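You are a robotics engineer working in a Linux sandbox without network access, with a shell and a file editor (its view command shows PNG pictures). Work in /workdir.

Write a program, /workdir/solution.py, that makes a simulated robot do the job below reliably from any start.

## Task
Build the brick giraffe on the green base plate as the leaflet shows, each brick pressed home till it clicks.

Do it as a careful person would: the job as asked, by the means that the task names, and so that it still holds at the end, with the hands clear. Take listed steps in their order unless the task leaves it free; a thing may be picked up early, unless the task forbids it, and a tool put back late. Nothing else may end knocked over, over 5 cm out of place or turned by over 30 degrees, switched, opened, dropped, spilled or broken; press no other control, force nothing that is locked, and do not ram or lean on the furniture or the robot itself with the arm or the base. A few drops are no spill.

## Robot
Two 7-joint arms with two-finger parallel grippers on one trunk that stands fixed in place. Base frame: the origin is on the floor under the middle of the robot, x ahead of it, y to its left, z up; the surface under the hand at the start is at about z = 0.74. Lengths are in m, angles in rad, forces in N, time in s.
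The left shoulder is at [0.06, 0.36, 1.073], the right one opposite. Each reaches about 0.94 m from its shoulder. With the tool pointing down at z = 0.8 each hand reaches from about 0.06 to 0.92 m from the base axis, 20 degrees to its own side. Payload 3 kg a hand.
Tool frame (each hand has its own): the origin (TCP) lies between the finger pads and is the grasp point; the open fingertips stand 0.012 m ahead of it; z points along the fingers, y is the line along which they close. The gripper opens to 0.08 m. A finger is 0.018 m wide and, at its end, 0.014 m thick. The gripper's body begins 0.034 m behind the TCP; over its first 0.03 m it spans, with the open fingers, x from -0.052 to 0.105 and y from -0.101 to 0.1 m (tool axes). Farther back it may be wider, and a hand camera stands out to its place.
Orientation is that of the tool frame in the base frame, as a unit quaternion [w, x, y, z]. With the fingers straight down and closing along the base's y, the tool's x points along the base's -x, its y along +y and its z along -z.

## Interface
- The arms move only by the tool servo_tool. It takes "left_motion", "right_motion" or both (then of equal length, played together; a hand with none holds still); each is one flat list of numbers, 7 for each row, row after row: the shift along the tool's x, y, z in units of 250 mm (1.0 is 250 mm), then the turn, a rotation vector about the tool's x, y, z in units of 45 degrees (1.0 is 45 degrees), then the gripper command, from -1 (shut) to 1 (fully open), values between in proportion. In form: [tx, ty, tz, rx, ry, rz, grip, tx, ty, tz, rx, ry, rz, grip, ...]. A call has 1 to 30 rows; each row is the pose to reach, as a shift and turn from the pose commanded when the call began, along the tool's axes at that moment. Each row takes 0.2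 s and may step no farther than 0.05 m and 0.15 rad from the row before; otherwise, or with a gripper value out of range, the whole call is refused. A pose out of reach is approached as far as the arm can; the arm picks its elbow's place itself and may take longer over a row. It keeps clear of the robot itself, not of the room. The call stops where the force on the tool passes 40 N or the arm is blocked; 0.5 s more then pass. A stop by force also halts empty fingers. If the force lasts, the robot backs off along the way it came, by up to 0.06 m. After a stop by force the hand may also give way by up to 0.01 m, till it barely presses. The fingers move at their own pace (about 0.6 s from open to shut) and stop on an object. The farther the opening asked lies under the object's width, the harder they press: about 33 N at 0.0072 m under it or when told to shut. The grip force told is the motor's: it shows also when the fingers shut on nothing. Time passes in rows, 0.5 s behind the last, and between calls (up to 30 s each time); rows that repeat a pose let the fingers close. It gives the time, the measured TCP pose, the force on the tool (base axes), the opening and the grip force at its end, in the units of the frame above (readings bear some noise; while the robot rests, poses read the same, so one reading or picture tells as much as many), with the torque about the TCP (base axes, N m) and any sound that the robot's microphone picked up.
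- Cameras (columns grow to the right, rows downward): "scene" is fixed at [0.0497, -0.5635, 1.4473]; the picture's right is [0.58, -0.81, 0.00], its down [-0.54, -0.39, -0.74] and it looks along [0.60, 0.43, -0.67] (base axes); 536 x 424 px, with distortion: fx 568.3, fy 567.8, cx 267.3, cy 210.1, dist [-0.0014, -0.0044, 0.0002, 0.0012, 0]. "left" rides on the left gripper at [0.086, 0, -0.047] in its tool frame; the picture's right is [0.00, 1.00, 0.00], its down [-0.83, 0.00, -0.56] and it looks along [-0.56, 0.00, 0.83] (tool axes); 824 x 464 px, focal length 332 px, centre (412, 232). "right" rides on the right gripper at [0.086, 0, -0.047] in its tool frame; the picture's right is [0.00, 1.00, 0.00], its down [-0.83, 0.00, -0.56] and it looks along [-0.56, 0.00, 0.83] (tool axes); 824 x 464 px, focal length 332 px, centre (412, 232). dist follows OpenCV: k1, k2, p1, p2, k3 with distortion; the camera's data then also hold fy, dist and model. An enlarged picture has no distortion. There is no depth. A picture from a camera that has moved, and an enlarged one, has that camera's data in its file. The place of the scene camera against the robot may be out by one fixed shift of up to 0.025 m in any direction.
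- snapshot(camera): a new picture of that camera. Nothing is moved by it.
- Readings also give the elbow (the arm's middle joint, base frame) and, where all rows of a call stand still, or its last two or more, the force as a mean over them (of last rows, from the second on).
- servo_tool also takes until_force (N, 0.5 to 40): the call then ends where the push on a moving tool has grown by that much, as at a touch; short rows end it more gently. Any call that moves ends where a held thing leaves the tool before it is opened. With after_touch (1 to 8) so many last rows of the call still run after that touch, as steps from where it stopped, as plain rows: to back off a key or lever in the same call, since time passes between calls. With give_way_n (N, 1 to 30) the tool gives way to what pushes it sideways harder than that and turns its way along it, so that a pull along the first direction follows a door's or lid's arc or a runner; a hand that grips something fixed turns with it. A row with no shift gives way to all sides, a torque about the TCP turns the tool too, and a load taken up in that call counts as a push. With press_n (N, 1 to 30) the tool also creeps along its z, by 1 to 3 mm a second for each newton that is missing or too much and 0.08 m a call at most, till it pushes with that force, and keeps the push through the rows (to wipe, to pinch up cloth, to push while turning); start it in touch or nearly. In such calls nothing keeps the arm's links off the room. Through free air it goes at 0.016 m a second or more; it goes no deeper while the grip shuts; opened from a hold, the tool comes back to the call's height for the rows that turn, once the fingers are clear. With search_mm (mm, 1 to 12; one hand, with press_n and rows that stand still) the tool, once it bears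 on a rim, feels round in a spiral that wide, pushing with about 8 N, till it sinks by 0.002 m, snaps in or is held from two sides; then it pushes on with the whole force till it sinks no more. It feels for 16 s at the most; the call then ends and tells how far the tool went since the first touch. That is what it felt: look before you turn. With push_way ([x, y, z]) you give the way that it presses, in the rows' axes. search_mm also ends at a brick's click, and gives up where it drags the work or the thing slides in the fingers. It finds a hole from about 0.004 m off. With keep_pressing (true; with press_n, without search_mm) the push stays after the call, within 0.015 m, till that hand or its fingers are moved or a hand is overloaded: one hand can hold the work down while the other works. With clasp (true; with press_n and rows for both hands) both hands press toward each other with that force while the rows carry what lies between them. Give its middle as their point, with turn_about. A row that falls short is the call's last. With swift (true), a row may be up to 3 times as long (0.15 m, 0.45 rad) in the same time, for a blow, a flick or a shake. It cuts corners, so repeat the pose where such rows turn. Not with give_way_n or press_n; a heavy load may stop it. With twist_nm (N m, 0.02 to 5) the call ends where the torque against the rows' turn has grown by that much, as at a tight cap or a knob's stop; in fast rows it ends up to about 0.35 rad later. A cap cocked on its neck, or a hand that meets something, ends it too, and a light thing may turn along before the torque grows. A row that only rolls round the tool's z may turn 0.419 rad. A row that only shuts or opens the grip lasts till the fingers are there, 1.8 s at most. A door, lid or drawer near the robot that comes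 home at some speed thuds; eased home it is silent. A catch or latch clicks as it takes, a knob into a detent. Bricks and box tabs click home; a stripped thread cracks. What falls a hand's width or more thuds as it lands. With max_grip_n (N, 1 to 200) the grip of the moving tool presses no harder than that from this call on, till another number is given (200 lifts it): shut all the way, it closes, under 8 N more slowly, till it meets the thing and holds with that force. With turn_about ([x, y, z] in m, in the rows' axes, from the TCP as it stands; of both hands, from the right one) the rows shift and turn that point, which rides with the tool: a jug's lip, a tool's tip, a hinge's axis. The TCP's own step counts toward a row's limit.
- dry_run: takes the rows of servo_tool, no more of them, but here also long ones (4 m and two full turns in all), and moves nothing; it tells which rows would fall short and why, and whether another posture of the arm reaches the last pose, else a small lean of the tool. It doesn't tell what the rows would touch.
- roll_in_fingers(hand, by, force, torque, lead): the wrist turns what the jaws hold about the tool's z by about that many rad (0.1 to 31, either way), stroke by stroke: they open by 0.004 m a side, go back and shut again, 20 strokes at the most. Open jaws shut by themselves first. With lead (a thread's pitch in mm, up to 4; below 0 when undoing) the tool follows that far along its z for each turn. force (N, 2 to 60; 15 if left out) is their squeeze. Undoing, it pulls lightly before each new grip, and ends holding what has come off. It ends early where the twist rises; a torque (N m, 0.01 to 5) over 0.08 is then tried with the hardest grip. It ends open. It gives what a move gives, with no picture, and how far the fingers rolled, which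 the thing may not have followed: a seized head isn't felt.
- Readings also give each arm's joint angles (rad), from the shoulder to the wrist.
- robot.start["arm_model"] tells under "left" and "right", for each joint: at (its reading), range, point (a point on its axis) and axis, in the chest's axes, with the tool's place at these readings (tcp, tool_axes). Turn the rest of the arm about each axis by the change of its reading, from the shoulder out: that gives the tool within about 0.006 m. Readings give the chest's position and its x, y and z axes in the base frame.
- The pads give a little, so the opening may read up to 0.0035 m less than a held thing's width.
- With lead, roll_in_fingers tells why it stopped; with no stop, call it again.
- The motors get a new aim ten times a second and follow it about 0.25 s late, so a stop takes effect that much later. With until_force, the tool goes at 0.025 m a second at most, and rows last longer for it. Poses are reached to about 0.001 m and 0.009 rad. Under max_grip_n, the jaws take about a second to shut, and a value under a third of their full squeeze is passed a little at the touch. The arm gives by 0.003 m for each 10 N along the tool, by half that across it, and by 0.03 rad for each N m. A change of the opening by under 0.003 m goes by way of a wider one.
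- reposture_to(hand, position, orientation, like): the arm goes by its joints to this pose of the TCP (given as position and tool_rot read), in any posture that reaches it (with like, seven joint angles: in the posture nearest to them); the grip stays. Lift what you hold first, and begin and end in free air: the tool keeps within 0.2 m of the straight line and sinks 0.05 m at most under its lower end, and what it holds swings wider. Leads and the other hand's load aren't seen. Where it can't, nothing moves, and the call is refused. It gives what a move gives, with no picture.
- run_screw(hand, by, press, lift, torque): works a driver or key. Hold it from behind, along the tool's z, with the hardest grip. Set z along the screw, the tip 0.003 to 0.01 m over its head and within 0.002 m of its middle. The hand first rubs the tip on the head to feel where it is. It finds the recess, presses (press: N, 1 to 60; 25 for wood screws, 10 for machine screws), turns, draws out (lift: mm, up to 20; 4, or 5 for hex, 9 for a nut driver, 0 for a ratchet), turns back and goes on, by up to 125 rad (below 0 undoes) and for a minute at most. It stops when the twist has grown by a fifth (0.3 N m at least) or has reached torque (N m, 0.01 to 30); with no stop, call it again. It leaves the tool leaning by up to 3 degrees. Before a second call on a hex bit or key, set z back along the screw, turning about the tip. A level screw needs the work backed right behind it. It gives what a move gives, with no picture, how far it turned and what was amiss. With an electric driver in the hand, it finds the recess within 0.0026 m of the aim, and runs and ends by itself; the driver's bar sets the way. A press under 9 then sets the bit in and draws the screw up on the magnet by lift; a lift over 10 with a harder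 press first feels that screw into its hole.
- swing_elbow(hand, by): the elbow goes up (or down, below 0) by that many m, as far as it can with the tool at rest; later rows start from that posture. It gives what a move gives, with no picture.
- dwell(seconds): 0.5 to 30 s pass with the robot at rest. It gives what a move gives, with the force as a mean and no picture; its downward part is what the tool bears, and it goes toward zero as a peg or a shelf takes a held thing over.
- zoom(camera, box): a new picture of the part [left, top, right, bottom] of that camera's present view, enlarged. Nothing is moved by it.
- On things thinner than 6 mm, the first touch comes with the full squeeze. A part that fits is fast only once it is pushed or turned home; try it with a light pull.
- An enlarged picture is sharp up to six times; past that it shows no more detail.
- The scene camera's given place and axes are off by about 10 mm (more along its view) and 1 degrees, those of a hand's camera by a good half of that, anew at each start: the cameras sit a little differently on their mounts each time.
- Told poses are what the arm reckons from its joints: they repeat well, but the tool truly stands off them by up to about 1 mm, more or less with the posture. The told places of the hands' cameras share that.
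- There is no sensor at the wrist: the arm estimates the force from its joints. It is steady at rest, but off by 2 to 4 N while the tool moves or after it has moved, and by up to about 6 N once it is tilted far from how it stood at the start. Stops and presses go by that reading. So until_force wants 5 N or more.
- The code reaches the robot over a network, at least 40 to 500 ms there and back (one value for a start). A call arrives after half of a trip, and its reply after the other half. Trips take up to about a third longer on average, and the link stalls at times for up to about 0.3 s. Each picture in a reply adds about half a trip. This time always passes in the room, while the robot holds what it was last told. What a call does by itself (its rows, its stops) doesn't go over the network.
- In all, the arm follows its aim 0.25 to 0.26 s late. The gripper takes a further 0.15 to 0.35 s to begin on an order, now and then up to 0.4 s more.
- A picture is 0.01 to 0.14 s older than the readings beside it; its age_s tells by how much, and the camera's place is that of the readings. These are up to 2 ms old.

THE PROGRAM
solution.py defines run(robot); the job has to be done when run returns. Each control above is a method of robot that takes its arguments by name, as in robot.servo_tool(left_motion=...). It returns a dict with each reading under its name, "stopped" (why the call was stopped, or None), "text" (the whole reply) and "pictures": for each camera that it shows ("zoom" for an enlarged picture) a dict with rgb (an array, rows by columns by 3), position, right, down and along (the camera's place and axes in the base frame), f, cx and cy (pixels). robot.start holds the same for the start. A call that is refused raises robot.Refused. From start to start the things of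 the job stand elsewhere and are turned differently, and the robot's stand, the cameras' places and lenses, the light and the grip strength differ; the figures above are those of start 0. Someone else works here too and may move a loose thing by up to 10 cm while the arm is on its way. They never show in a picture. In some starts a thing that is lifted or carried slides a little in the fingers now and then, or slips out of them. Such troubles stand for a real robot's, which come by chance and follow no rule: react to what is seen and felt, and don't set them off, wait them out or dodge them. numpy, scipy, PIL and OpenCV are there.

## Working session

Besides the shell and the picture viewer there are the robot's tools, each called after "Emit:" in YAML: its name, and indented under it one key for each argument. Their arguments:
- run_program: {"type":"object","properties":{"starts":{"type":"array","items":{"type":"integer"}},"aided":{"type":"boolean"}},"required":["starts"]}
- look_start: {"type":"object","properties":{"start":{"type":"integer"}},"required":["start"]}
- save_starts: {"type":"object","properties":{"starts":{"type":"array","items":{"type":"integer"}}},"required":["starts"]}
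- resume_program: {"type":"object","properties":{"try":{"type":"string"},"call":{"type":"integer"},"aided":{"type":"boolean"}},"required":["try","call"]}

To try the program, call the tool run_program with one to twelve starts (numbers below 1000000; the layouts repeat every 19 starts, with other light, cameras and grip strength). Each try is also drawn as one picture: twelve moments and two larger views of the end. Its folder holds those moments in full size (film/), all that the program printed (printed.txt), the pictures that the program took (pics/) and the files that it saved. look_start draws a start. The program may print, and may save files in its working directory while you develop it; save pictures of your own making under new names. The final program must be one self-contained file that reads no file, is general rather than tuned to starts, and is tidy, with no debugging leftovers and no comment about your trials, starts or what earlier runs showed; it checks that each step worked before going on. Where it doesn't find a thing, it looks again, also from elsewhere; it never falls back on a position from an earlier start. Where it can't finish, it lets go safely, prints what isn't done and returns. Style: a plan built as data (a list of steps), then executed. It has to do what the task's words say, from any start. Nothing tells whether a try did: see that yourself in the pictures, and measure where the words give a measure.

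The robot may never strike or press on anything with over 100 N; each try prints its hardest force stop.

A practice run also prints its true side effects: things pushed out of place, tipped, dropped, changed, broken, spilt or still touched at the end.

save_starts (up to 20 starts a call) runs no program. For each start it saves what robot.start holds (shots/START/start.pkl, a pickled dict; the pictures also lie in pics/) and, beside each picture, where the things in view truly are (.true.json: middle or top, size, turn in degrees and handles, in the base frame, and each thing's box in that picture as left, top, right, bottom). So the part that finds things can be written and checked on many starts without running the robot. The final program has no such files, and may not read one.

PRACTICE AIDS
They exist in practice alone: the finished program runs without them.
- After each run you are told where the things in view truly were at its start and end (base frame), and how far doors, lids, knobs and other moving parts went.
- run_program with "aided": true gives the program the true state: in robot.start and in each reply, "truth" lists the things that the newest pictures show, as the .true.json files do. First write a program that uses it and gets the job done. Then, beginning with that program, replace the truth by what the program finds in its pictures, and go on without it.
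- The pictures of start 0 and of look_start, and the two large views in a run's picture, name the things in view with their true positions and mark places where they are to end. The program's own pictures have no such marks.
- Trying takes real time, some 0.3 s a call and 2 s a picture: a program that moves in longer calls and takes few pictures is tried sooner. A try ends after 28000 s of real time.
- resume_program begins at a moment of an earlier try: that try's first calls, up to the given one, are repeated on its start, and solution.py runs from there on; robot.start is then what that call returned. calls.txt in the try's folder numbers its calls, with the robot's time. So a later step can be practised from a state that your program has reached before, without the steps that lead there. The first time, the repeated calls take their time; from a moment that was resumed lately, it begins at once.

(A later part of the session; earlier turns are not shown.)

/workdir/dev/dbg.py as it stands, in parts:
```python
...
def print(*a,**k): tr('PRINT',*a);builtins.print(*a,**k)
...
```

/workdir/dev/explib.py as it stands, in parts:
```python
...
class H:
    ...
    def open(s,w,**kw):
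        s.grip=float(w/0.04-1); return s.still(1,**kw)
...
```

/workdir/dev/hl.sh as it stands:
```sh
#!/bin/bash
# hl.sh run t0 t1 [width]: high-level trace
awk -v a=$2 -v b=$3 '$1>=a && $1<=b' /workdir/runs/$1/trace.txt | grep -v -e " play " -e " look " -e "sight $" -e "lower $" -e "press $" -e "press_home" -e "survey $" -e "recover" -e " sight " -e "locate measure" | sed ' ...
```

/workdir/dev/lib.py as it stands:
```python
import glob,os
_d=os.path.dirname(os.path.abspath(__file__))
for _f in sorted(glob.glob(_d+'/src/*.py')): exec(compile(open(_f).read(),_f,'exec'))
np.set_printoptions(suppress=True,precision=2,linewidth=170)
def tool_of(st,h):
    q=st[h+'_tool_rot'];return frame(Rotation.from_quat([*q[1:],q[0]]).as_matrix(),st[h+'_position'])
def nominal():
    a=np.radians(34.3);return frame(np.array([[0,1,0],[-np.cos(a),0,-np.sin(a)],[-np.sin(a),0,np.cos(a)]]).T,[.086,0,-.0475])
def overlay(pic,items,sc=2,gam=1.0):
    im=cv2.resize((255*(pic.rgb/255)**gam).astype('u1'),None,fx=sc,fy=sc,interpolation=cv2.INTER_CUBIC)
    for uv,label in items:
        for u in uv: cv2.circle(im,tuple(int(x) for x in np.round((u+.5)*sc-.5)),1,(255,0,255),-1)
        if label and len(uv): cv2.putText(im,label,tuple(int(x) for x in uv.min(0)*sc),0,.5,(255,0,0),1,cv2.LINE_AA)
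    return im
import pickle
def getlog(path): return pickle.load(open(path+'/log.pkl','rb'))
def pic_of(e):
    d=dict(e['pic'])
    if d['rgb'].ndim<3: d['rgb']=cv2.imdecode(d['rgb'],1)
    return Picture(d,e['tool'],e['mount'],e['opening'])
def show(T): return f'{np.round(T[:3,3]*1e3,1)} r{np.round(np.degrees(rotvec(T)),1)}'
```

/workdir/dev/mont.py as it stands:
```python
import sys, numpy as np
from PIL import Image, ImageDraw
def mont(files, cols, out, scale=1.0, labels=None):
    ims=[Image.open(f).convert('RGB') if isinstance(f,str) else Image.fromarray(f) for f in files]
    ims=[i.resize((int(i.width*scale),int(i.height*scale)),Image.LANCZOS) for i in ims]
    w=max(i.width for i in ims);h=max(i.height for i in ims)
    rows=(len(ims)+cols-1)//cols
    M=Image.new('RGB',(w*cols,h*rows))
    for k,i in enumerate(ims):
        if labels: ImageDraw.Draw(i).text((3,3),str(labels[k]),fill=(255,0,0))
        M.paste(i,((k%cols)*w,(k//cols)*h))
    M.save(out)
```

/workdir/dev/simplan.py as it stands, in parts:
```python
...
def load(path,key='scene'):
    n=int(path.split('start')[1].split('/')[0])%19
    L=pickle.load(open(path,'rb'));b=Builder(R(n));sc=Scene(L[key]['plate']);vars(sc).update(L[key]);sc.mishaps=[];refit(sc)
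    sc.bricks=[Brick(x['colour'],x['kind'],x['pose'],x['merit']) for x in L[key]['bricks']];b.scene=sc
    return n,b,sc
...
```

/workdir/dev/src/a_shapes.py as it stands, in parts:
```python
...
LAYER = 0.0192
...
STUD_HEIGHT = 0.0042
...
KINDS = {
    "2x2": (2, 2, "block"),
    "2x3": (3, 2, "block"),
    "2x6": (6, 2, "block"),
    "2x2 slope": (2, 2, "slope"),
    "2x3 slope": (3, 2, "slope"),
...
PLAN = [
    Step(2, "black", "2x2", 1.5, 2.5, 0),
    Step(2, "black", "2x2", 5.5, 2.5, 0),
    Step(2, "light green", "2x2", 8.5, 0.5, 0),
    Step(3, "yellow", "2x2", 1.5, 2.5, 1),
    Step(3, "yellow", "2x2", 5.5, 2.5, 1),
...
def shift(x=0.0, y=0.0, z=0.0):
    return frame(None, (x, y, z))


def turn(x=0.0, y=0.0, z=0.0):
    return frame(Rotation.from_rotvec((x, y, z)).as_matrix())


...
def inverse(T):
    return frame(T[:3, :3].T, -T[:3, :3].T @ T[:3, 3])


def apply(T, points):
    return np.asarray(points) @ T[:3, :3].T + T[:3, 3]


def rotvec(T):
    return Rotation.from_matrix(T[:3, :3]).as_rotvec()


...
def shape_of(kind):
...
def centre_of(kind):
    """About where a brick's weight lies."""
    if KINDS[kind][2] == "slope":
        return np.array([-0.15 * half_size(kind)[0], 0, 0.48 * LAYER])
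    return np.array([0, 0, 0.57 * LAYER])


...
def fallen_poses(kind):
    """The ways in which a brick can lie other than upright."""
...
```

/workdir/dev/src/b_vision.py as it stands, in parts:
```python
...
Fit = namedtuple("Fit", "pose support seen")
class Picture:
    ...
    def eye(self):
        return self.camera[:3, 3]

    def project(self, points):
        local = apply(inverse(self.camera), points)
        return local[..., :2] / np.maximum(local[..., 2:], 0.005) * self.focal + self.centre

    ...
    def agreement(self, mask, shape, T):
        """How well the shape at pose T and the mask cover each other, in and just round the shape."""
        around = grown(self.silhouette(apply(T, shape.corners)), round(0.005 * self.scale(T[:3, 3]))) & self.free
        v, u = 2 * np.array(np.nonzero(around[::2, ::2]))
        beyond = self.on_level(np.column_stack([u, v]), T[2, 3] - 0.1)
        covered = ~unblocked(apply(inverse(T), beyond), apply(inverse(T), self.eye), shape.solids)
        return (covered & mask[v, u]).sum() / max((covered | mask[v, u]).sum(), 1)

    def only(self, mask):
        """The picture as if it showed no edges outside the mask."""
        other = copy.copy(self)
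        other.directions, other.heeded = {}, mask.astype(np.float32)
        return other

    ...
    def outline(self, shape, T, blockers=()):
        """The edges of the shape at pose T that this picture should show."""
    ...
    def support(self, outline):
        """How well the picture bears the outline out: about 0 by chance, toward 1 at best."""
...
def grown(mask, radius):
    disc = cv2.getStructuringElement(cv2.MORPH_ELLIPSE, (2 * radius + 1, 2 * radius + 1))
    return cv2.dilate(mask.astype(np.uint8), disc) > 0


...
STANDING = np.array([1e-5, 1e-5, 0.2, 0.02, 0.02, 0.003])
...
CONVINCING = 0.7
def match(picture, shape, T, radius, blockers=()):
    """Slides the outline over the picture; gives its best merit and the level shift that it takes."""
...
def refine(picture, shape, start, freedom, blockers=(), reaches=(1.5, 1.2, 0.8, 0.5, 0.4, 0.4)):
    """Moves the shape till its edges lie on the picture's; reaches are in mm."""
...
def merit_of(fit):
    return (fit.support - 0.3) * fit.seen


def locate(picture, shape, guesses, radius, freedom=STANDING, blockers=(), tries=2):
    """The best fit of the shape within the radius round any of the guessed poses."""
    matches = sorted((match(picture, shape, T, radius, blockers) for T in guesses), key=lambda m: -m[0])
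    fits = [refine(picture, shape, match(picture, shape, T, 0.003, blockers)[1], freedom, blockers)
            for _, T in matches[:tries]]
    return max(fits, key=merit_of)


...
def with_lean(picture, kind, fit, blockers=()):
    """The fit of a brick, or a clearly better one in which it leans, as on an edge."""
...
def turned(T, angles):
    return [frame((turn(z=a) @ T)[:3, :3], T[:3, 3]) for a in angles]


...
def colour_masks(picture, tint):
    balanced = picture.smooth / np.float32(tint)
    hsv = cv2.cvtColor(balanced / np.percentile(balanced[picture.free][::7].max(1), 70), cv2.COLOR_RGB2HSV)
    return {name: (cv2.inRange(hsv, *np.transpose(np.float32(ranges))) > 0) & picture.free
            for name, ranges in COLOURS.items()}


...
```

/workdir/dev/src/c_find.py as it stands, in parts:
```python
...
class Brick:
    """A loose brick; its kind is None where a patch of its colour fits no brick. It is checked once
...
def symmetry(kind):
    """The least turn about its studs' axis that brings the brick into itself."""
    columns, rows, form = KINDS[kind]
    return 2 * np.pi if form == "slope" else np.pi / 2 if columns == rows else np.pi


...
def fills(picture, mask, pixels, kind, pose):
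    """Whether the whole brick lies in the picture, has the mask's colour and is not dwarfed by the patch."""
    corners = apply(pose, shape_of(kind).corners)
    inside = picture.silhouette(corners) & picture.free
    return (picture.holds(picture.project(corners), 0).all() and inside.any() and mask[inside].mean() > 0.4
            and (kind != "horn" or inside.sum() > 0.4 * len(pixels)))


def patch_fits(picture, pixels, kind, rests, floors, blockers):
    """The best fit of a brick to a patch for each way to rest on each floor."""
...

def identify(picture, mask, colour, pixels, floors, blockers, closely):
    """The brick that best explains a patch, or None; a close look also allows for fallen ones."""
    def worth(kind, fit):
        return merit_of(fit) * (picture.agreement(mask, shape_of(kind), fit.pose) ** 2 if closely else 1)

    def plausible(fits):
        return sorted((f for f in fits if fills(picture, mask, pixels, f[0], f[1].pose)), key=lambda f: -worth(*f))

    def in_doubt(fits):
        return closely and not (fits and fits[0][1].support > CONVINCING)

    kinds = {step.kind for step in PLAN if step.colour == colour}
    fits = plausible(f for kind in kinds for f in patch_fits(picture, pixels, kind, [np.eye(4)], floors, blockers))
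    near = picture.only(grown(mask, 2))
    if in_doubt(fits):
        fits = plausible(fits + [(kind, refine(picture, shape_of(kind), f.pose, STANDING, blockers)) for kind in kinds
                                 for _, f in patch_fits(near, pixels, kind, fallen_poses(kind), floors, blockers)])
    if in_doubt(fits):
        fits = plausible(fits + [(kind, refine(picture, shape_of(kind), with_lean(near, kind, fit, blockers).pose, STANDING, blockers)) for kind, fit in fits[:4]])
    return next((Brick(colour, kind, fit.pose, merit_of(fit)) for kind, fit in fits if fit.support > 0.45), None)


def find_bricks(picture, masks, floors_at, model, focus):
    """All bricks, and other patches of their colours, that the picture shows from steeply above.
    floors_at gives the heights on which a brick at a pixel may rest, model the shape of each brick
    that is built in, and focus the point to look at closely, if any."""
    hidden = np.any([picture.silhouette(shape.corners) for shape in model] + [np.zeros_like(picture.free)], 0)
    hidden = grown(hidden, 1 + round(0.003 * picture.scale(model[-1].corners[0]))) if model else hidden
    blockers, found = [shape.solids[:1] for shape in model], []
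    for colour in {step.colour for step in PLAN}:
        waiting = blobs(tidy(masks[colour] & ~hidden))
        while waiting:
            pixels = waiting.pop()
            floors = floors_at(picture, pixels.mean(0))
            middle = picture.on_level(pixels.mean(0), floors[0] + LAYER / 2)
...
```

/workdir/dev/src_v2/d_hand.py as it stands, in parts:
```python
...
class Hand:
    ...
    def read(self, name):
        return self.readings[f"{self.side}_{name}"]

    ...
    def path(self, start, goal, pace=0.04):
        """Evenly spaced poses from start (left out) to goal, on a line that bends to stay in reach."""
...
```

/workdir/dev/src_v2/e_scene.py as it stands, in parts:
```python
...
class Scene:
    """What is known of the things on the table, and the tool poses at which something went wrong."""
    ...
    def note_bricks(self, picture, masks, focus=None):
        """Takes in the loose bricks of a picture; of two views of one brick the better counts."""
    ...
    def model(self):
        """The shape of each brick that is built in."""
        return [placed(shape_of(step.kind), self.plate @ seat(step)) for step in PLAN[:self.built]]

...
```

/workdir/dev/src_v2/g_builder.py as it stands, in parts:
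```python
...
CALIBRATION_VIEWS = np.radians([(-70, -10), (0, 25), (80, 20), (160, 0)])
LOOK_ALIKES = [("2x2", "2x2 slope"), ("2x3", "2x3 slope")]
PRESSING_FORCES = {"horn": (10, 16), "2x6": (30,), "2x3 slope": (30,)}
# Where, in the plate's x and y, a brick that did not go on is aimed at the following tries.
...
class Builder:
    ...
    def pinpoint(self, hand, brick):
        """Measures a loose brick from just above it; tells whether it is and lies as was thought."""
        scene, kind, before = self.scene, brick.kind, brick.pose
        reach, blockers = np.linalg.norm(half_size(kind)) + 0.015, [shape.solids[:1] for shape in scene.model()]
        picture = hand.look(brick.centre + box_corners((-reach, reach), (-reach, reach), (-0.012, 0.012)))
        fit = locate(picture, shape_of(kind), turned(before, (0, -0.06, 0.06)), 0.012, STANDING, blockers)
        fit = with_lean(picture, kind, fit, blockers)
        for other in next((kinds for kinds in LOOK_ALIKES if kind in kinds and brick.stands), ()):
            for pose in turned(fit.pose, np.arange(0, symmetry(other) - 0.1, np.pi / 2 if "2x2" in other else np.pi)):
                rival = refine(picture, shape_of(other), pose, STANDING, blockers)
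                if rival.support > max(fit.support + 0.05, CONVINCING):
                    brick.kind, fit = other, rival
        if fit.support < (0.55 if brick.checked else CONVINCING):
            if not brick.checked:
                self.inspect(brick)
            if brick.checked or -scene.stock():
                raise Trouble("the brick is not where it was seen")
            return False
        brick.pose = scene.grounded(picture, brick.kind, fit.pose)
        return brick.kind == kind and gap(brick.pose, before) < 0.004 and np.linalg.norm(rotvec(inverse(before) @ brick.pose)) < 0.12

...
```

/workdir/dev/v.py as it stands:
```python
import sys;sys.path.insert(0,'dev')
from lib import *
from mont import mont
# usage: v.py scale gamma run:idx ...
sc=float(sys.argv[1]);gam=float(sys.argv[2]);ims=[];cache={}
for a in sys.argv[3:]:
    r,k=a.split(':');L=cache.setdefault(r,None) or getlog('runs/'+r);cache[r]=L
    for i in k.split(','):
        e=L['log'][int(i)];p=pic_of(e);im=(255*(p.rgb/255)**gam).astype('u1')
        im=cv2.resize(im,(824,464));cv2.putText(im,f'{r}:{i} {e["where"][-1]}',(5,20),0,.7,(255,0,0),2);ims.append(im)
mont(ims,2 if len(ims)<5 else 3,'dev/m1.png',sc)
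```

View /workdir/dev/m1.png

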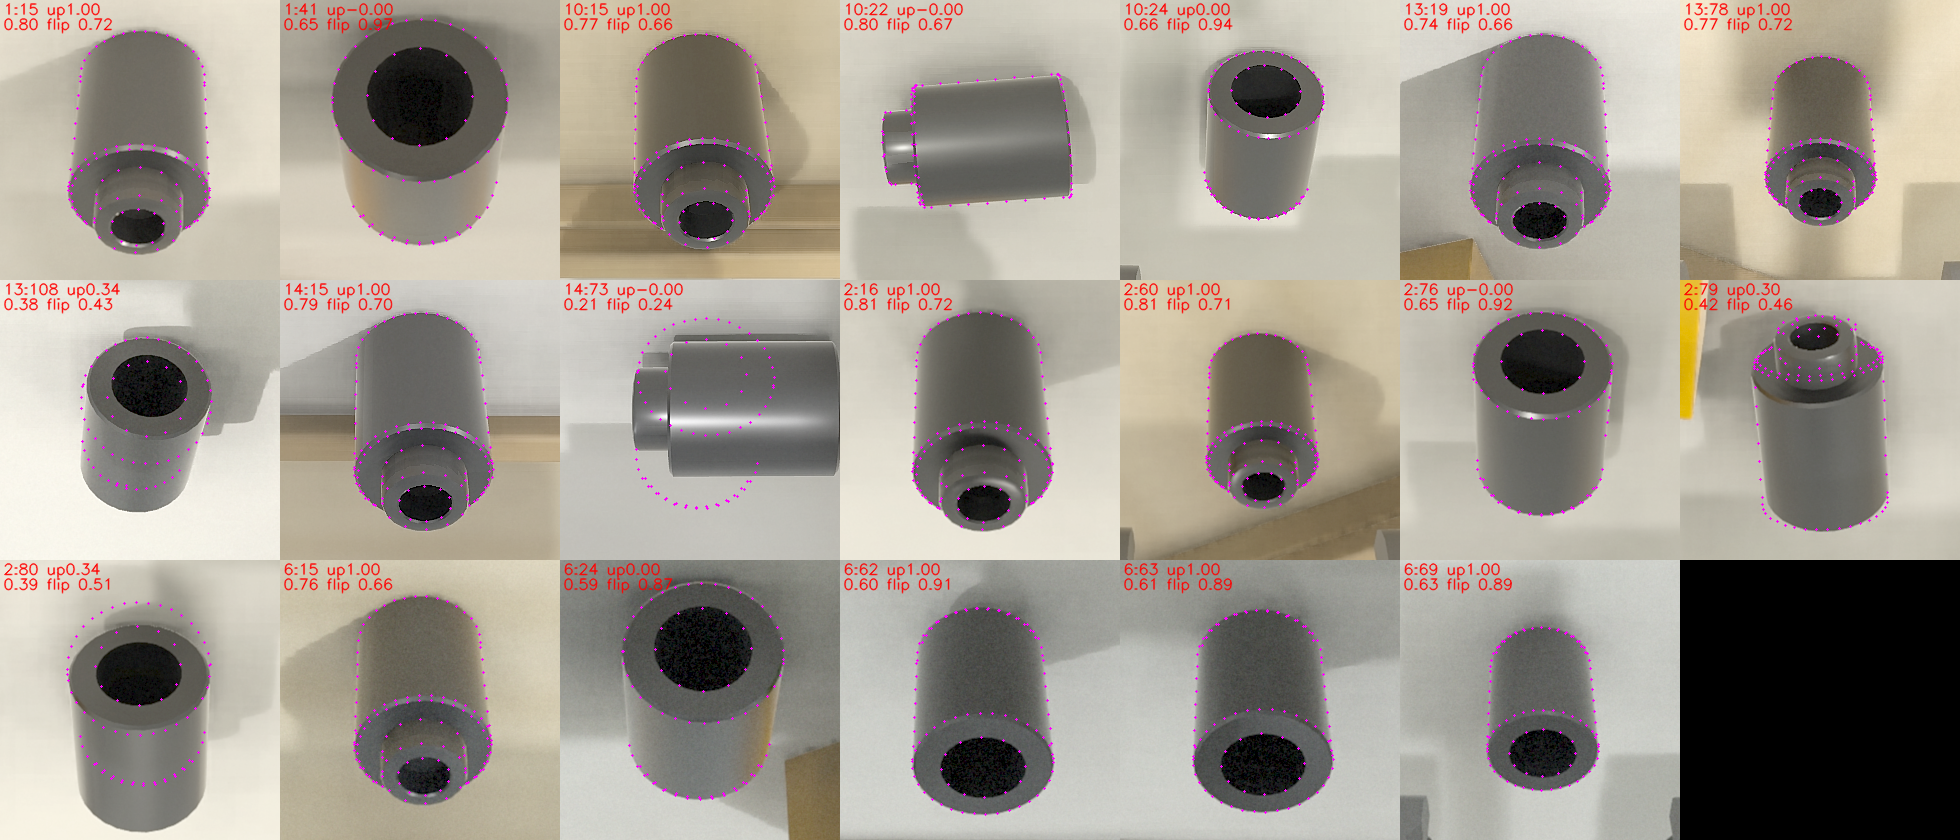

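```bash
cd /workdir; python3 - <<'E'
def sub(f,a,b):
    s=open(f).read();assert s.count(a)==1,(f,a,s.count(a));open(f,'w').write(s.replace(a,b))
C='dev/src/c_find.py';G='dev/src/g_builder.py';B='dev/src/b_vision.py'
s=open(C).read();i=s.index('def identify');j=s.index('def find_bricks')
s=s[:i]+'''def identify(picture, mask, colour, pixels, floors, blockers, closely):
    """The brick that best explains a patch, or None; a close look also allows for fallen ones."""
    def worth(kind, fit):
        return merit_of(fit) * (picture.agreement(mask, shape_of(kind), fit.pose) ** 2 if closely else 1)

    def plausible(fits):
        return sorted((f for f in fits if fills(picture, mask, pixels, f[0], f[1].pose)), key=lambda f: -worth(*f))

    def in_doubt(fits):
        return closely and not (fits and fits[0][1].support > CONVINCING)

    def in_full_view(fits):
        return [(kind, refine(picture, shape_of(kind), fit.pose, STANDING, blockers)) for kind, fit in fits]

    kinds, patch = {step.kind for step in PLAN if step.colour == colour}, picture.only(grown(mask, 2))
    fits = plausible(f for kind in kinds for f in patch_fits(picture, pixels, kind, [np.eye(4)], floors, blockers))
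    if in_doubt(fits):
        fits = plausible(fits + in_full_view(
            f for kind in kinds for f in patch_fits(patch, pixels, kind, fallen_poses(kind), floors, blockers)))
    if in_doubt(fits):
        fits = plausible(fits + in_full_view((kind, with_lean(patch, kind, fit, blockers)) for kind, fit in fits[:4]))
    return next((Brick(colour, kind, fit.pose, merit_of(fit)) for kind, fit in fits if fit.support > 0.45), None)


def look_alikes(kind, pose):
    """The kinds and poses for which a brick of that kind and pose is easily mistaken."""
    if kind == "horn":
        return [(kind, pose @ shift(z=LAYER + STUD_HEIGHT) @ turn(y=np.pi))]
    family = [other for other in KINDS if KINDS[other][:2] == KINDS[kind][:2] and pose[2, 2] > 0.88]
    step = np.pi / 2 if "2x2" in kind else np.pi
    return [(other, T) for other in family for T in turned(pose, np.arange(0, symmetry(other) - 0.1, step))]


'''+s[j:]
open(C,'w').write(s)
sub(G,'''        for other in next((kinds for kinds in LOOK_ALIKES if kind in kinds and brick.stands), ()):
            for pose in turned(fit.pose, np.arange(0, symmetry(other) - 0.1, np.pi / 2 if "2x2" in other else np.pi)):
                rival = refine(picture, shape_of(other), pose, STANDING, blockers)
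                if rival.support > max(fit.support + 0.05, CONVINCING):
                    brick.kind, fit = other, rival
        if fit.support < (0.55 if brick.checked else CONVINCING):''','''        for other, pose in look_alikes(kind, fit.pose):
            rival = locate(picture, shape_of(other), [pose], 0.006, STANDING, blockers)
            if rival.support > CONVINCING and merit_of(rival) > 1.05 * merit_of(fit):
                brick.kind, fit = other, rival
        if fit.support < (0.55 if brick.checked else CONVINCING):''')
sub(G,'''LOOK_ALIKES = [("2x2", "2x2 slope"), ("2x3", "2x3 slope")]
''','')
E
cat > dev/t25.py <<'E'
# pinpoint offline: own fit vs. rivals
import sys,re;sys.path.insert(0,'dev')
from simplan import *
from multiprocessing import Pool
def one(r):
    L=getlog(r);lines=open(r+'/trace.txt').read().split('\n');out=[]
    for k,l in enumerate(lines):
        m=re.match(r'\s*([\d.]+) pick \w+ (.*?) \[(.*?)\]',l)
        if not m: continue
        j=next((x for x in lines[k+1:k+14] if ' look ' in x),None)
        if j is None: continue
        i=int(j.split()[2]);e=L['log'][i]
        if 'pinpoint' not in e['where']: continue
        c=np.array(m.group(3).split(),float)/1e3;br=min(e['scene']['bricks'],key=lambda x:np.linalg.norm(x['pose'][:3,3]-c));p=pic_of(e)
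        sc=Scene(e['scene']['plate']);vars(sc).update(e['scene']);bl=[s.solids[:1] for s in sc.model()]
        f=locate(p,shape_of(br['kind']),turned(br['pose'],(0,-.06,.06)),.012,STANDING,bl)
        rv=[locate(p,shape_of(o),[T],.006,STANDING,bl) for o,T in look_alikes(br['kind'],f.pose) if o!=br['kind'] or np.linalg.norm(rotvec(inverse(T)@f.pose))>.1]
        b=max(rv,key=merit_of) if rv else Fit(0,0,0)
        out.append((br['colour'],br['kind'],br['pose'][2,2]>.9,f.support,b.support,merit_of(b)/merit_of(f),f'{r[14:]}:{i}'))
    return out
if __name__=='__main__':
    with Pool(2) as P: R=sum(P.map(one,sys.argv[1:],1),[])
    for key in sorted({x[:3] for x in R}):
        x=[y for y in R if y[:3]==key];good=[y for y in x if y[3]>.68]
        if good: print(key,len(good),'sup',np.round(np.percentile([y[3] for y in good],[0,50]),2),'rival max',round(max(y[4] for y in good),2),round(max(y[5] for y in good),2))
        print('      poor',[(y[6],round(y[3],2)) for y in x if y[3]<=.68])
E
export OMP_NUM_THREADS=1 OPENBLAS_NUM_THREADS=1; python3 dev/t25.py runs/012_start*;  python3 dev/t22.py '[0,1,2,6,7,11,12,20,21,22,24,32,33,35,36,37,38,41]'
```

```text
('black', '2x2', np.False_) 1 sup [0.7 0.7] rival max 0 -0.0
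      poor [('1:24', 0.13), ('1:31', 0.38), ('1:38', 0.27)]
('black', '2x2', np.True_) 14 sup [0.73 0.77] rival max 0.79 0.61
      poor [('10:28', 0.03)]
('black', 'horn', np.False_) 1 sup [0.8 0.8] rival max 0.68 0.75
      poor [('1:41', 0.65), ('10:24', 0.66), ('13:108', 0.38), ('14:73', 0.21), ('2:76', 0.65), ('2:79', 0.42), ('2:80', 0.39), ('2:108', 0.3), ('2:116', 0.52), ('2:148', 0.1), ('2:155', 0.31), ('2:162', 0.47), ('2:163', 0.67), ('2:165', 0.26), ('2:177', 0.35), ('2:183', 0.31), ('2:189', 0.22), ('6:24', 0.59)]
('black', 'horn', np.True_) 8 sup [0.74 0.78] rival max 0.72 0.76
      poor [('6:62', 0.6), ('6:63', 0.61), ('6:69', 0.63), ('6:80', 0.63), ('6:82', 0.64), ('6:93', 0.64), ('6:95', 0.63), ('6:106', 0.64), ('6:108', 0.63), ('6:119', 0.63), ('6:121', 0.64), ('6:127', 0.65), ('6:138', 0.64), ('6:140', 0.65)]
('brown', '2x2', np.False_) 2 sup [0.84 0.87] rival max 0 -0.0
      poor [('14:27', 0.3)]
('brown', '2x2', np.True_) 19 sup [0.72 0.78] rival max 0.78 0.61
      poor []
('light green', '2x2', np.False_) 2 sup [0.72 0.81] rival max 0 -0.0
      poor [('2:117', 0.18)]
('light green', '2x2', np.True_) 10 sup [0.76 0.82] rival max 0.83 0.61
      poor [('2:85', 0.36)]
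('yellow', '2x2', np.False_) 1 sup [0.78 0.78] rival max 0 -0.0
      poor []
('yellow', '2x2', np.True_) 45 sup [0.73 0.84] rival max 0.84 0.65
      poor []
('yellow', '2x2 slope', np.True_) 18 sup [0.77 0.85] rival max 0.6 0.65
      poor []
      poor [('1:70', 0.15), ('1:88', 0.17), ('1:106', 0.14), ('1:107', 0.28), ('1:125', 0.17), ('1:143', 0.15), ('1:161', 0.16), ('1:179', 0.15)]
('yellow', '2x3', np.True_) 12 sup [0.8  0.82] rival max 0.75 0.46
      poor []
('yellow', '2x3 slope', np.True_) 9 sup [0.72 0.76] rival max 0.42 0.43
      poor []
('yellow', '2x6', np.True_) 6 sup [0.8  0.85] rival max 0 -0.0
      poor [('10:43', 0.57), ('14:17', 0.05)]
empty []
```

View /workdir/dev/m1.png

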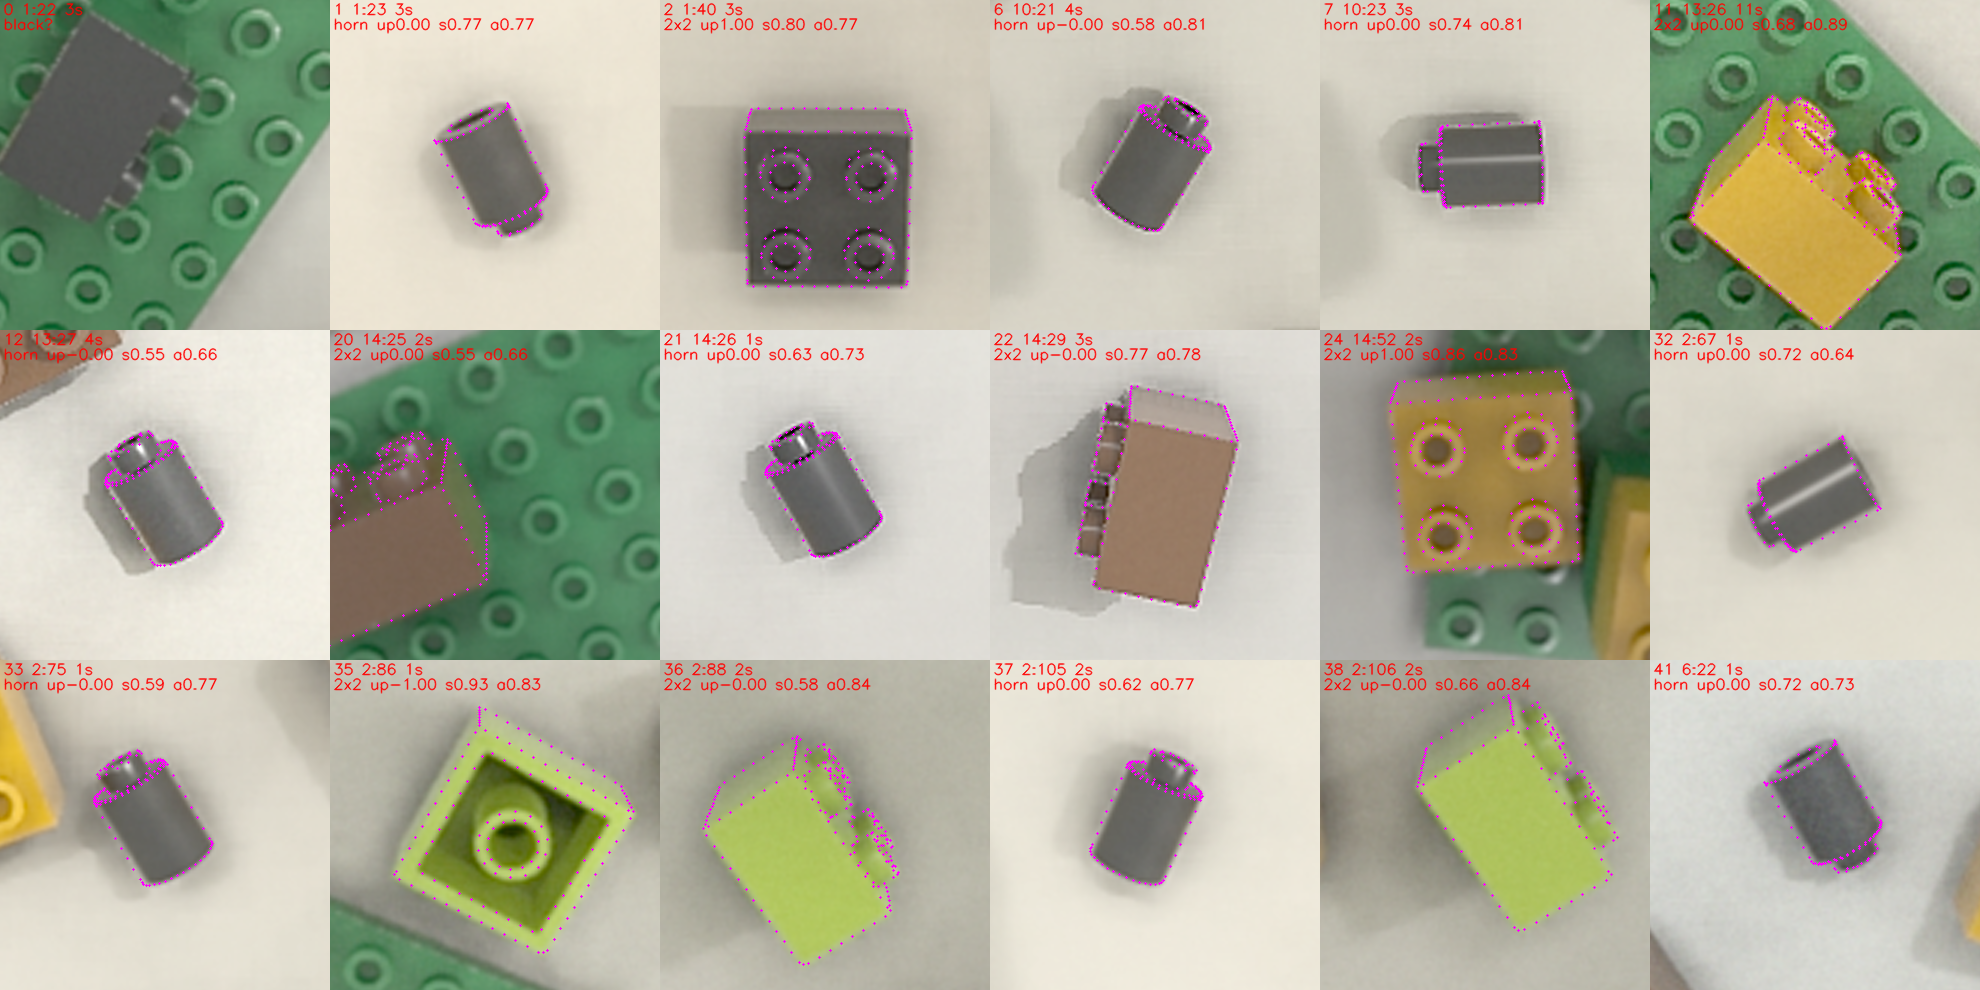

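```bash
cd /workdir; cat > dev/t26.py <<'E'
import sys;sys.path.insert(0,'dev')
from simplan import *
from mont import mont
S=pickle.load(open('dev/closeset.pkl','rb'))
s=S[int(sys.argv[1])];e=s['e'];sc=Scene(e['scene']['plate']);vars(sc).update(e['scene']);sc.bricks=[];p=pic_of(e);M=colour_masks(p,e['tint'])
_f=fills;seen={}
def fills(picture,mask,pixels,kind,pose):
    r=_f(picture,mask,pixels,kind,pose)
    if np.linalg.norm(pose[:3,3]-s['centre'])<.05: seen[pose.tobytes()]=(kind,pose,r,p.support(p.outline(shape_of(kind),pose)),p.agreement(mask,shape_of(kind),pose))
    return r
import lib;lib.fills=fills
sc.note_bricks(p,M,s['centre']);ims=[]
for kind,pose,r,su,ag in sorted(seen.values(),key=lambda x:-x[3]*x[4])[:5]:
    o=p.outline(shape_of(kind),pose);print(kind,show(pose),r,round(su,2),round(ag,2))
    im=overlay(p,[(o.pixels,'')],3,.55);c=((p.project(apply(pose,centre_of(kind)))+.5)*3).astype(int);h=165
    ims.append(np.pad(im,((400,400),(400,400),(0,0)))[c[1]+400-h:c[1]+400+h,c[0]+400-h:c[0]+400+h].copy())
mont(ims,6,'dev/m2.png',1)
E
python3 dev/t26.py 0; python3 dev/v.py .55 .6 012_start1:70,69,68 012_start10:43 012_start14:122,123; dev/hl.sh 012_start14 1050 1200 | head -40
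```

```text
2x2 [ 503.8 -151.8  771.6] r[  4.7 125.1 125.1] True 0.34 0.83
2x2 [ 503.8 -151.8  771.5] r[  4.8 125.  125. ] True 0.33 0.83
2x2 [ 502.7 -152.6  777. ] r[  5.  124.9 124.9] True 0.33 0.8
2x2 [ 502.7 -152.6  777. ] r[  5.  124.9 124.9] True 0.32 0.8
horn [ 499.  -133.1  771. ] r[90. -3. -3.] True 0.35 0.57
 1051.7 -> inspect ['black horn [521. 250. 756.] up 0.00 m0.040']
 1118.4 -> survey plate [530.8 -69.9 748.7] h-93.6 t0.0 stock {('black', None): 6, ('yellow', None): 1, ('yellow', '2x2 slope'): -1}
 1118.4 carry_out ======== 12 yellow 2x2 slope
 1118.4 PRINT trouble: no yellow 2x2 slope is to be seen
 1133.8 inspect yellow None [643. -66. 760.] up 1.00 m0.000
 1169.4 -> inspect ['yellow None [645. -66. 760.] up 1.00 m0.000']
 1169.4 inspect black None [520. 247. 760.] up 1.00 m0.000
 1178.2 -> inspect ['black horn [521. 250. 756.] up 0.00 m0.042']
```

View /workdir/dev/m2.png

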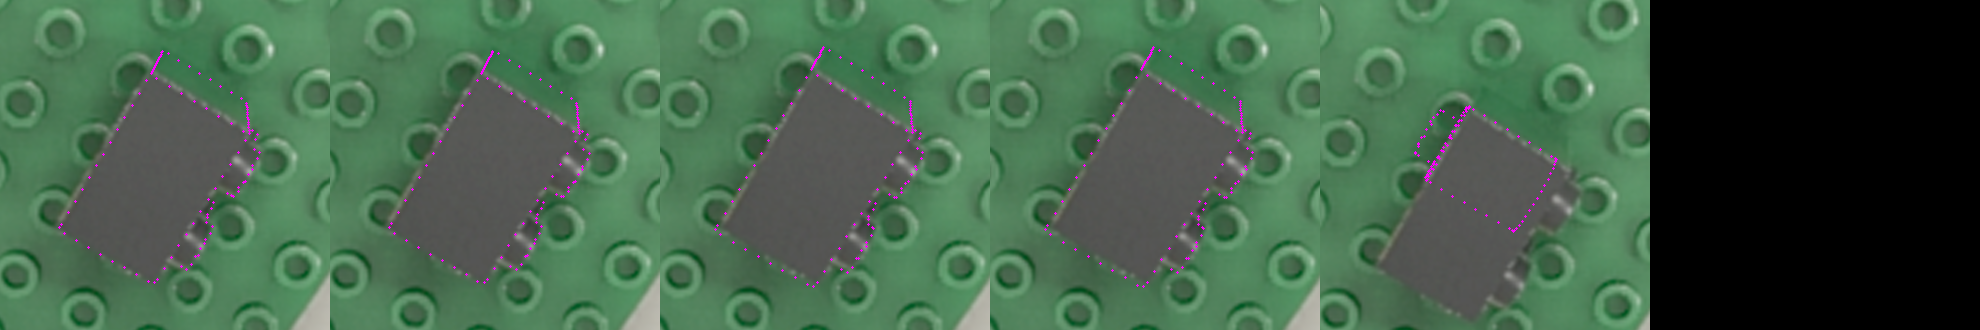

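View /workdir/dev/m1.png

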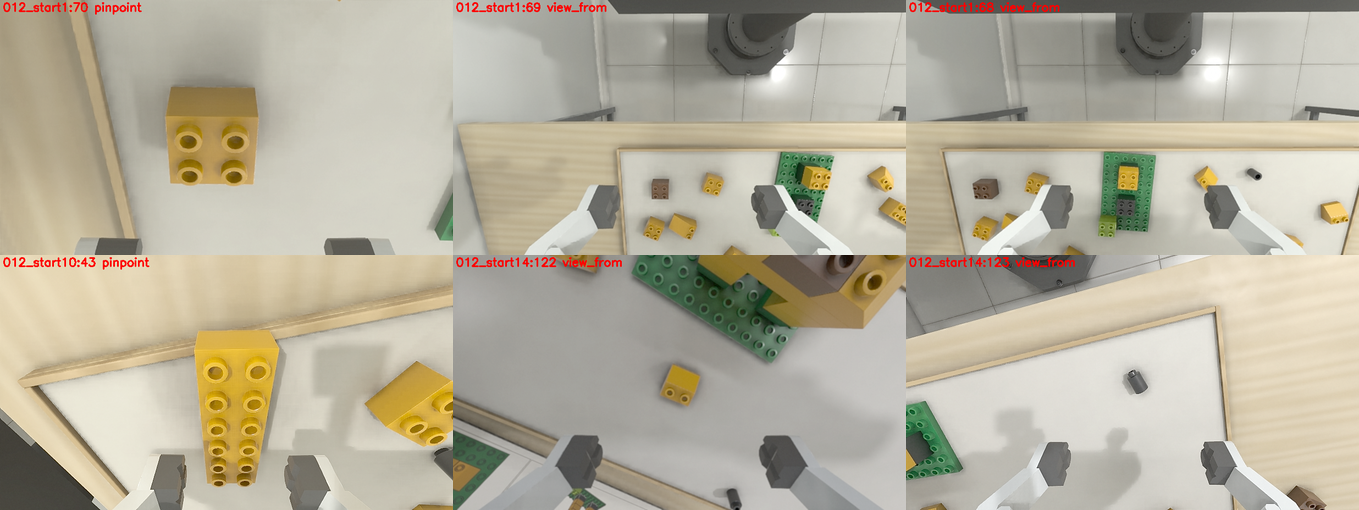

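```bash
cd /workdir; python3 - <<'E'
def sub(f,a,b):
    s=open(f).read();assert s.count(a)==1,(f,a,s.count(a));open(f,'w').write(s.replace(a,b))
C='dev/src/c_find.py'
sub(C,'''    def worth(kind, fit):
        return merit_of(fit) * (picture.agreement(mask, shape_of(kind), fit.pose) ** 2 if closely else 1)

    def plausible(fits):
        return sorted((f for f in fits if fills(picture, mask, pixels, f[0], f[1].pose)), key=lambda f: -worth(*f))
''','''    def weighed(kind, fit):
        """The fit, with its support raised or lowered by how well the colour agrees."""
        bonus = picture.agreement(mask, shape_of(kind), fit.pose) - 0.65 if closely else 0
        return fit._replace(support=fit.support + bonus)

    def plausible(fits):
        return sorted((f for f in fits if fills(picture, mask, pixels, f[0], f[1].pose)),
                      key=lambda f: -merit_of(weighed(*f)))
''')
sub(C,'''    return next((Brick(colour, kind, fit.pose, merit_of(fit)) for kind, fit in fits if fit.support > 0.45), None)''','''    return next((Brick(colour, kind, fit.pose, merit_of(fit)) for kind, fit in fits if weighed(kind, fit).support > 0.45), None)''')
E
export OMP_NUM_THREADS=1 OPENBLAS_NUM_THREADS=1; sed -i 's/mont(\[i for i in ims if i is not None\],6,.dev\/m1.png.,1)/mont([i for i in ims if i is not None],8,"dev\/m1.png",.7)/' dev/t22.py; python3 dev/t22.py 'range(44)'; cat dev/t19.py
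```

```text
empty [9, 14, 16, 17, 18, 19, 30, 31]
import sys;sys.path.insert(0,'dev')
from simplan import *
for path in sys.argv[1:]:
    L=pickle.load(open(path,'rb'));n,b,sc=load(path);old=sc.bricks;sc.bricks=[];t=time.time()
    E=[e for e in L['log'] if 'survey' in e['where'] and 'prepare' in e['where']]
    for e in E[:4]:
        p=pic_of(e);sc.note_bricks(p,colour_masks(p,e['tint']))
    print(n,len(E),'stock',{k:v for k,v in sc.stock().items() if v},round(time.time()-t,1),'s', 'astray',sum(sc.astray(x) for x in sc.bricks if x.kind),'maxdiff',max(min(gap(o.pose,x.pose) for x in sc.bricks) for o in old if o.kind).round(4))
```

View /workdir/dev/m1.png

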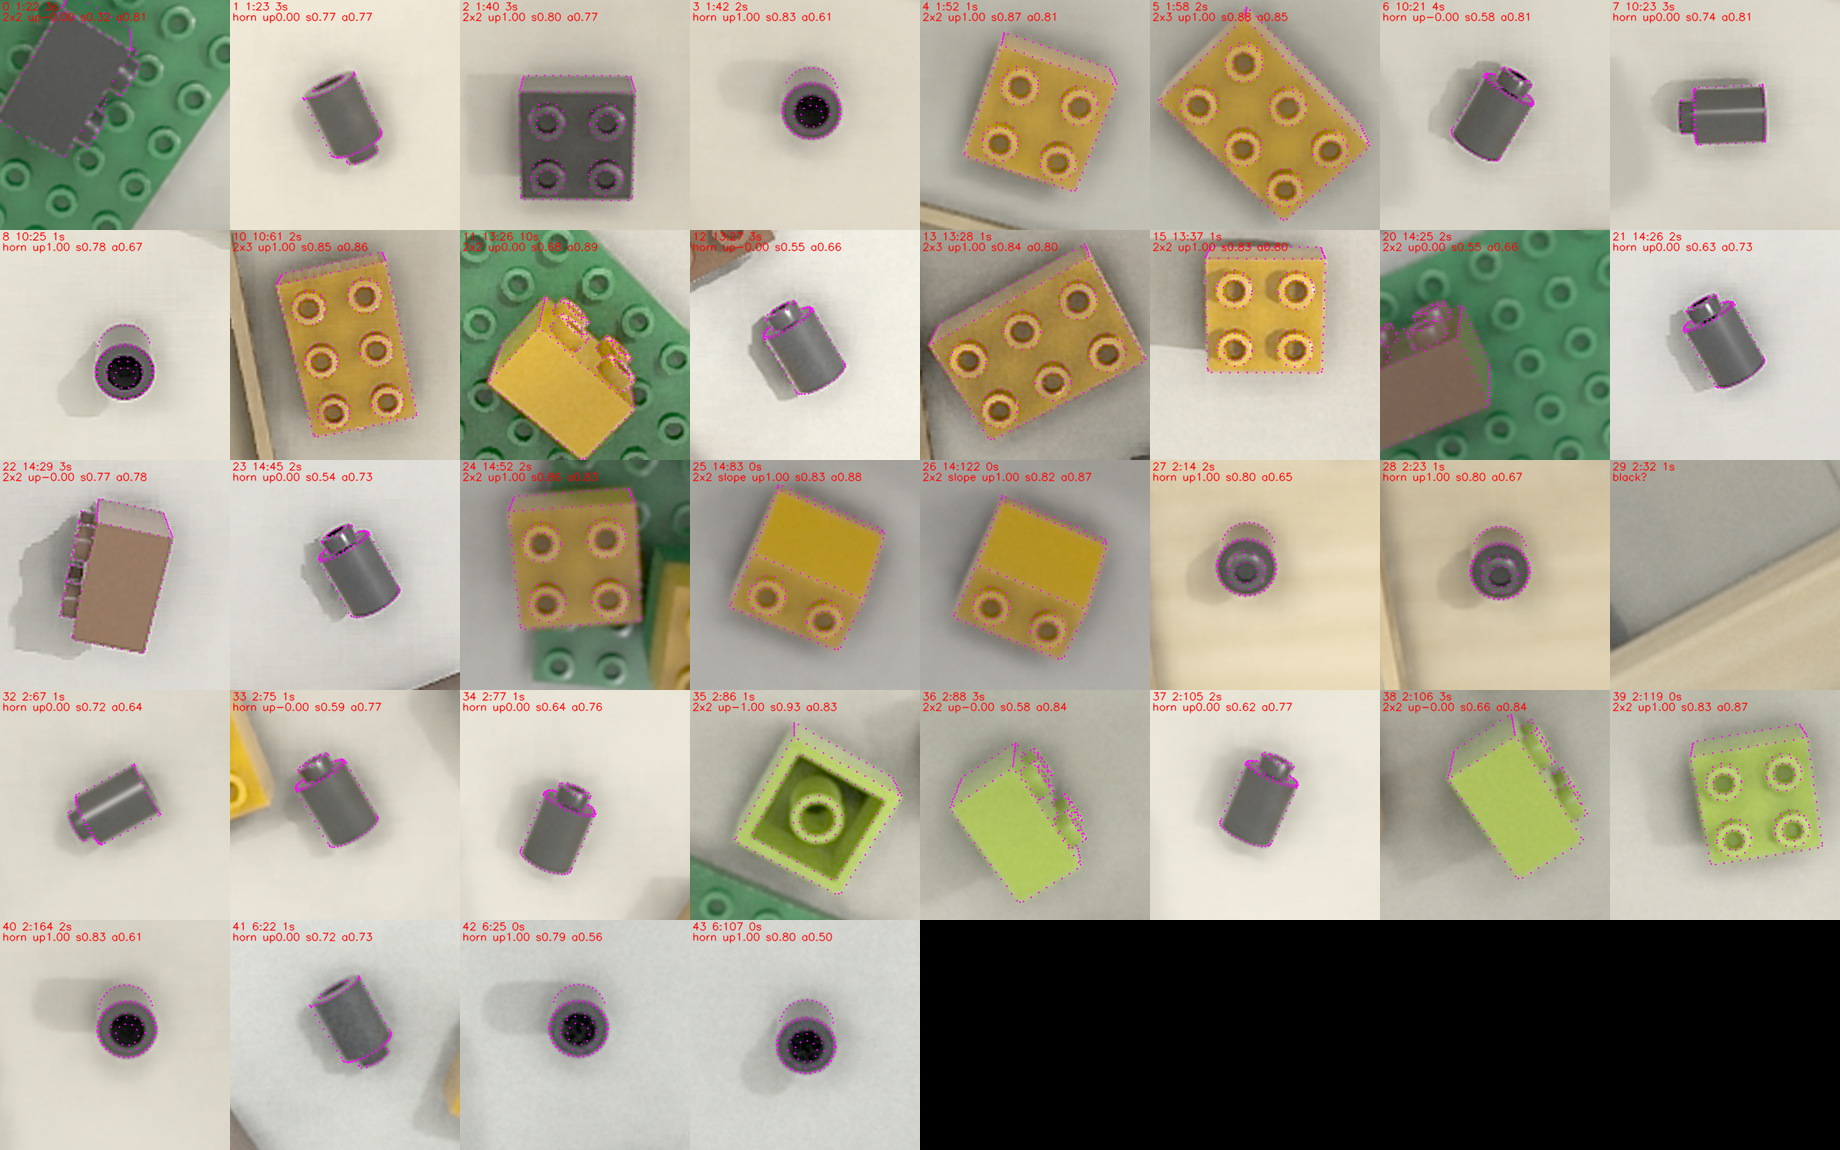

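```bash
cd /workdir; export OMP_NUM_THREADS=1 OPENBLAS_NUM_THREADS=1; python3 dev/t19.py runs/010_start*/log.pkl 2>&1 | cut -c1-200; for r in 2 10 6 13 14 1; do grep -H "STOP" runs/012_start$r/trace.txt | grep -v "until_force" | cut -c1-230; done
```

```text
0 8 stock {('black', 'horn'): -1, ('black', None): 2} 11.2 s astray 0 maxdiff 0.0036
1 4 stock {('black', None): 1} 10.8 s astray 0 maxdiff 0.0024
11 5 stock {('black', None): 3, ('black', 'horn'): -1} 11.4 s astray 0 maxdiff 0.0053
14 4 stock {('black', None): 1} 10.3 s astray 0 maxdiff 0.0019
3 4 stock {('black', None): 2} 8.0 s astray 0 maxdiff 0.0008
4 4 stock {} 10.5 s astray 0 maxdiff 0.0025
7 4 stock {('black', None): 2} 9.8 s astray 0 maxdiff 0.0014
9 5 stock {('black', None): 3, ('black', 'horn'): -1} 10.3 s astray 0 maxdiff 0.0057
runs/012_start2/trace.txt:  288.5     play r 3  [ 415.2 -743.   858.1] h12.3 tilt17.3 err [ 0.4 10.3  0. ] F [ 1.7  1.1 -0.2] op 0.0799 g 0.0 STOP stopped in row 3 (right hand): the force on the tool passed its limit  
runs/012_start10/trace.txt:  303.1     play r 8 {'press_n': 20} [422.2 -87.6 774.1] h68.4 tilt0.3 err [ 0.4 -0.1 -3. ] F [ 1.2 -0.3  0.8] op 0.0308 g 39.3 STOP stopped in row 3 (right hand): the force on the tool passed its limit 
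runs/012_start14/trace.txt:  383.1     play r 9  [526.9 -85.  833.2] h87.6 tilt0.2 err [-0.4  0.4 -0.2] F [-0.7  1.   0.4] op 0.0 g 24.3 STOP stopped in row 9 (right hand): the held thing left the tool; the comma 
runs/012_start14/trace.txt:  436.1     play l 11  [527.2 -86.4 833.4] h-92.4 tilt0.1 err [-0.7  0.5  0.3] F [-0.7 -0.3 -0.1] op 0.0 g 24.2 STOP stopped in row 11 (left hand): the held thing left the tool; the comma 
runs/012_start14/trace.txt:  687.6     play r 25  [ 517.2 -326.8  788.3] h156.3 tilt0.6 err [-2.6 20.8  0.9] F [-0.2  0.5 -1.6] op 0.0 g 22.6 STOP stopped in row 21 (right hand): the held thing left the tool; the comm 
```

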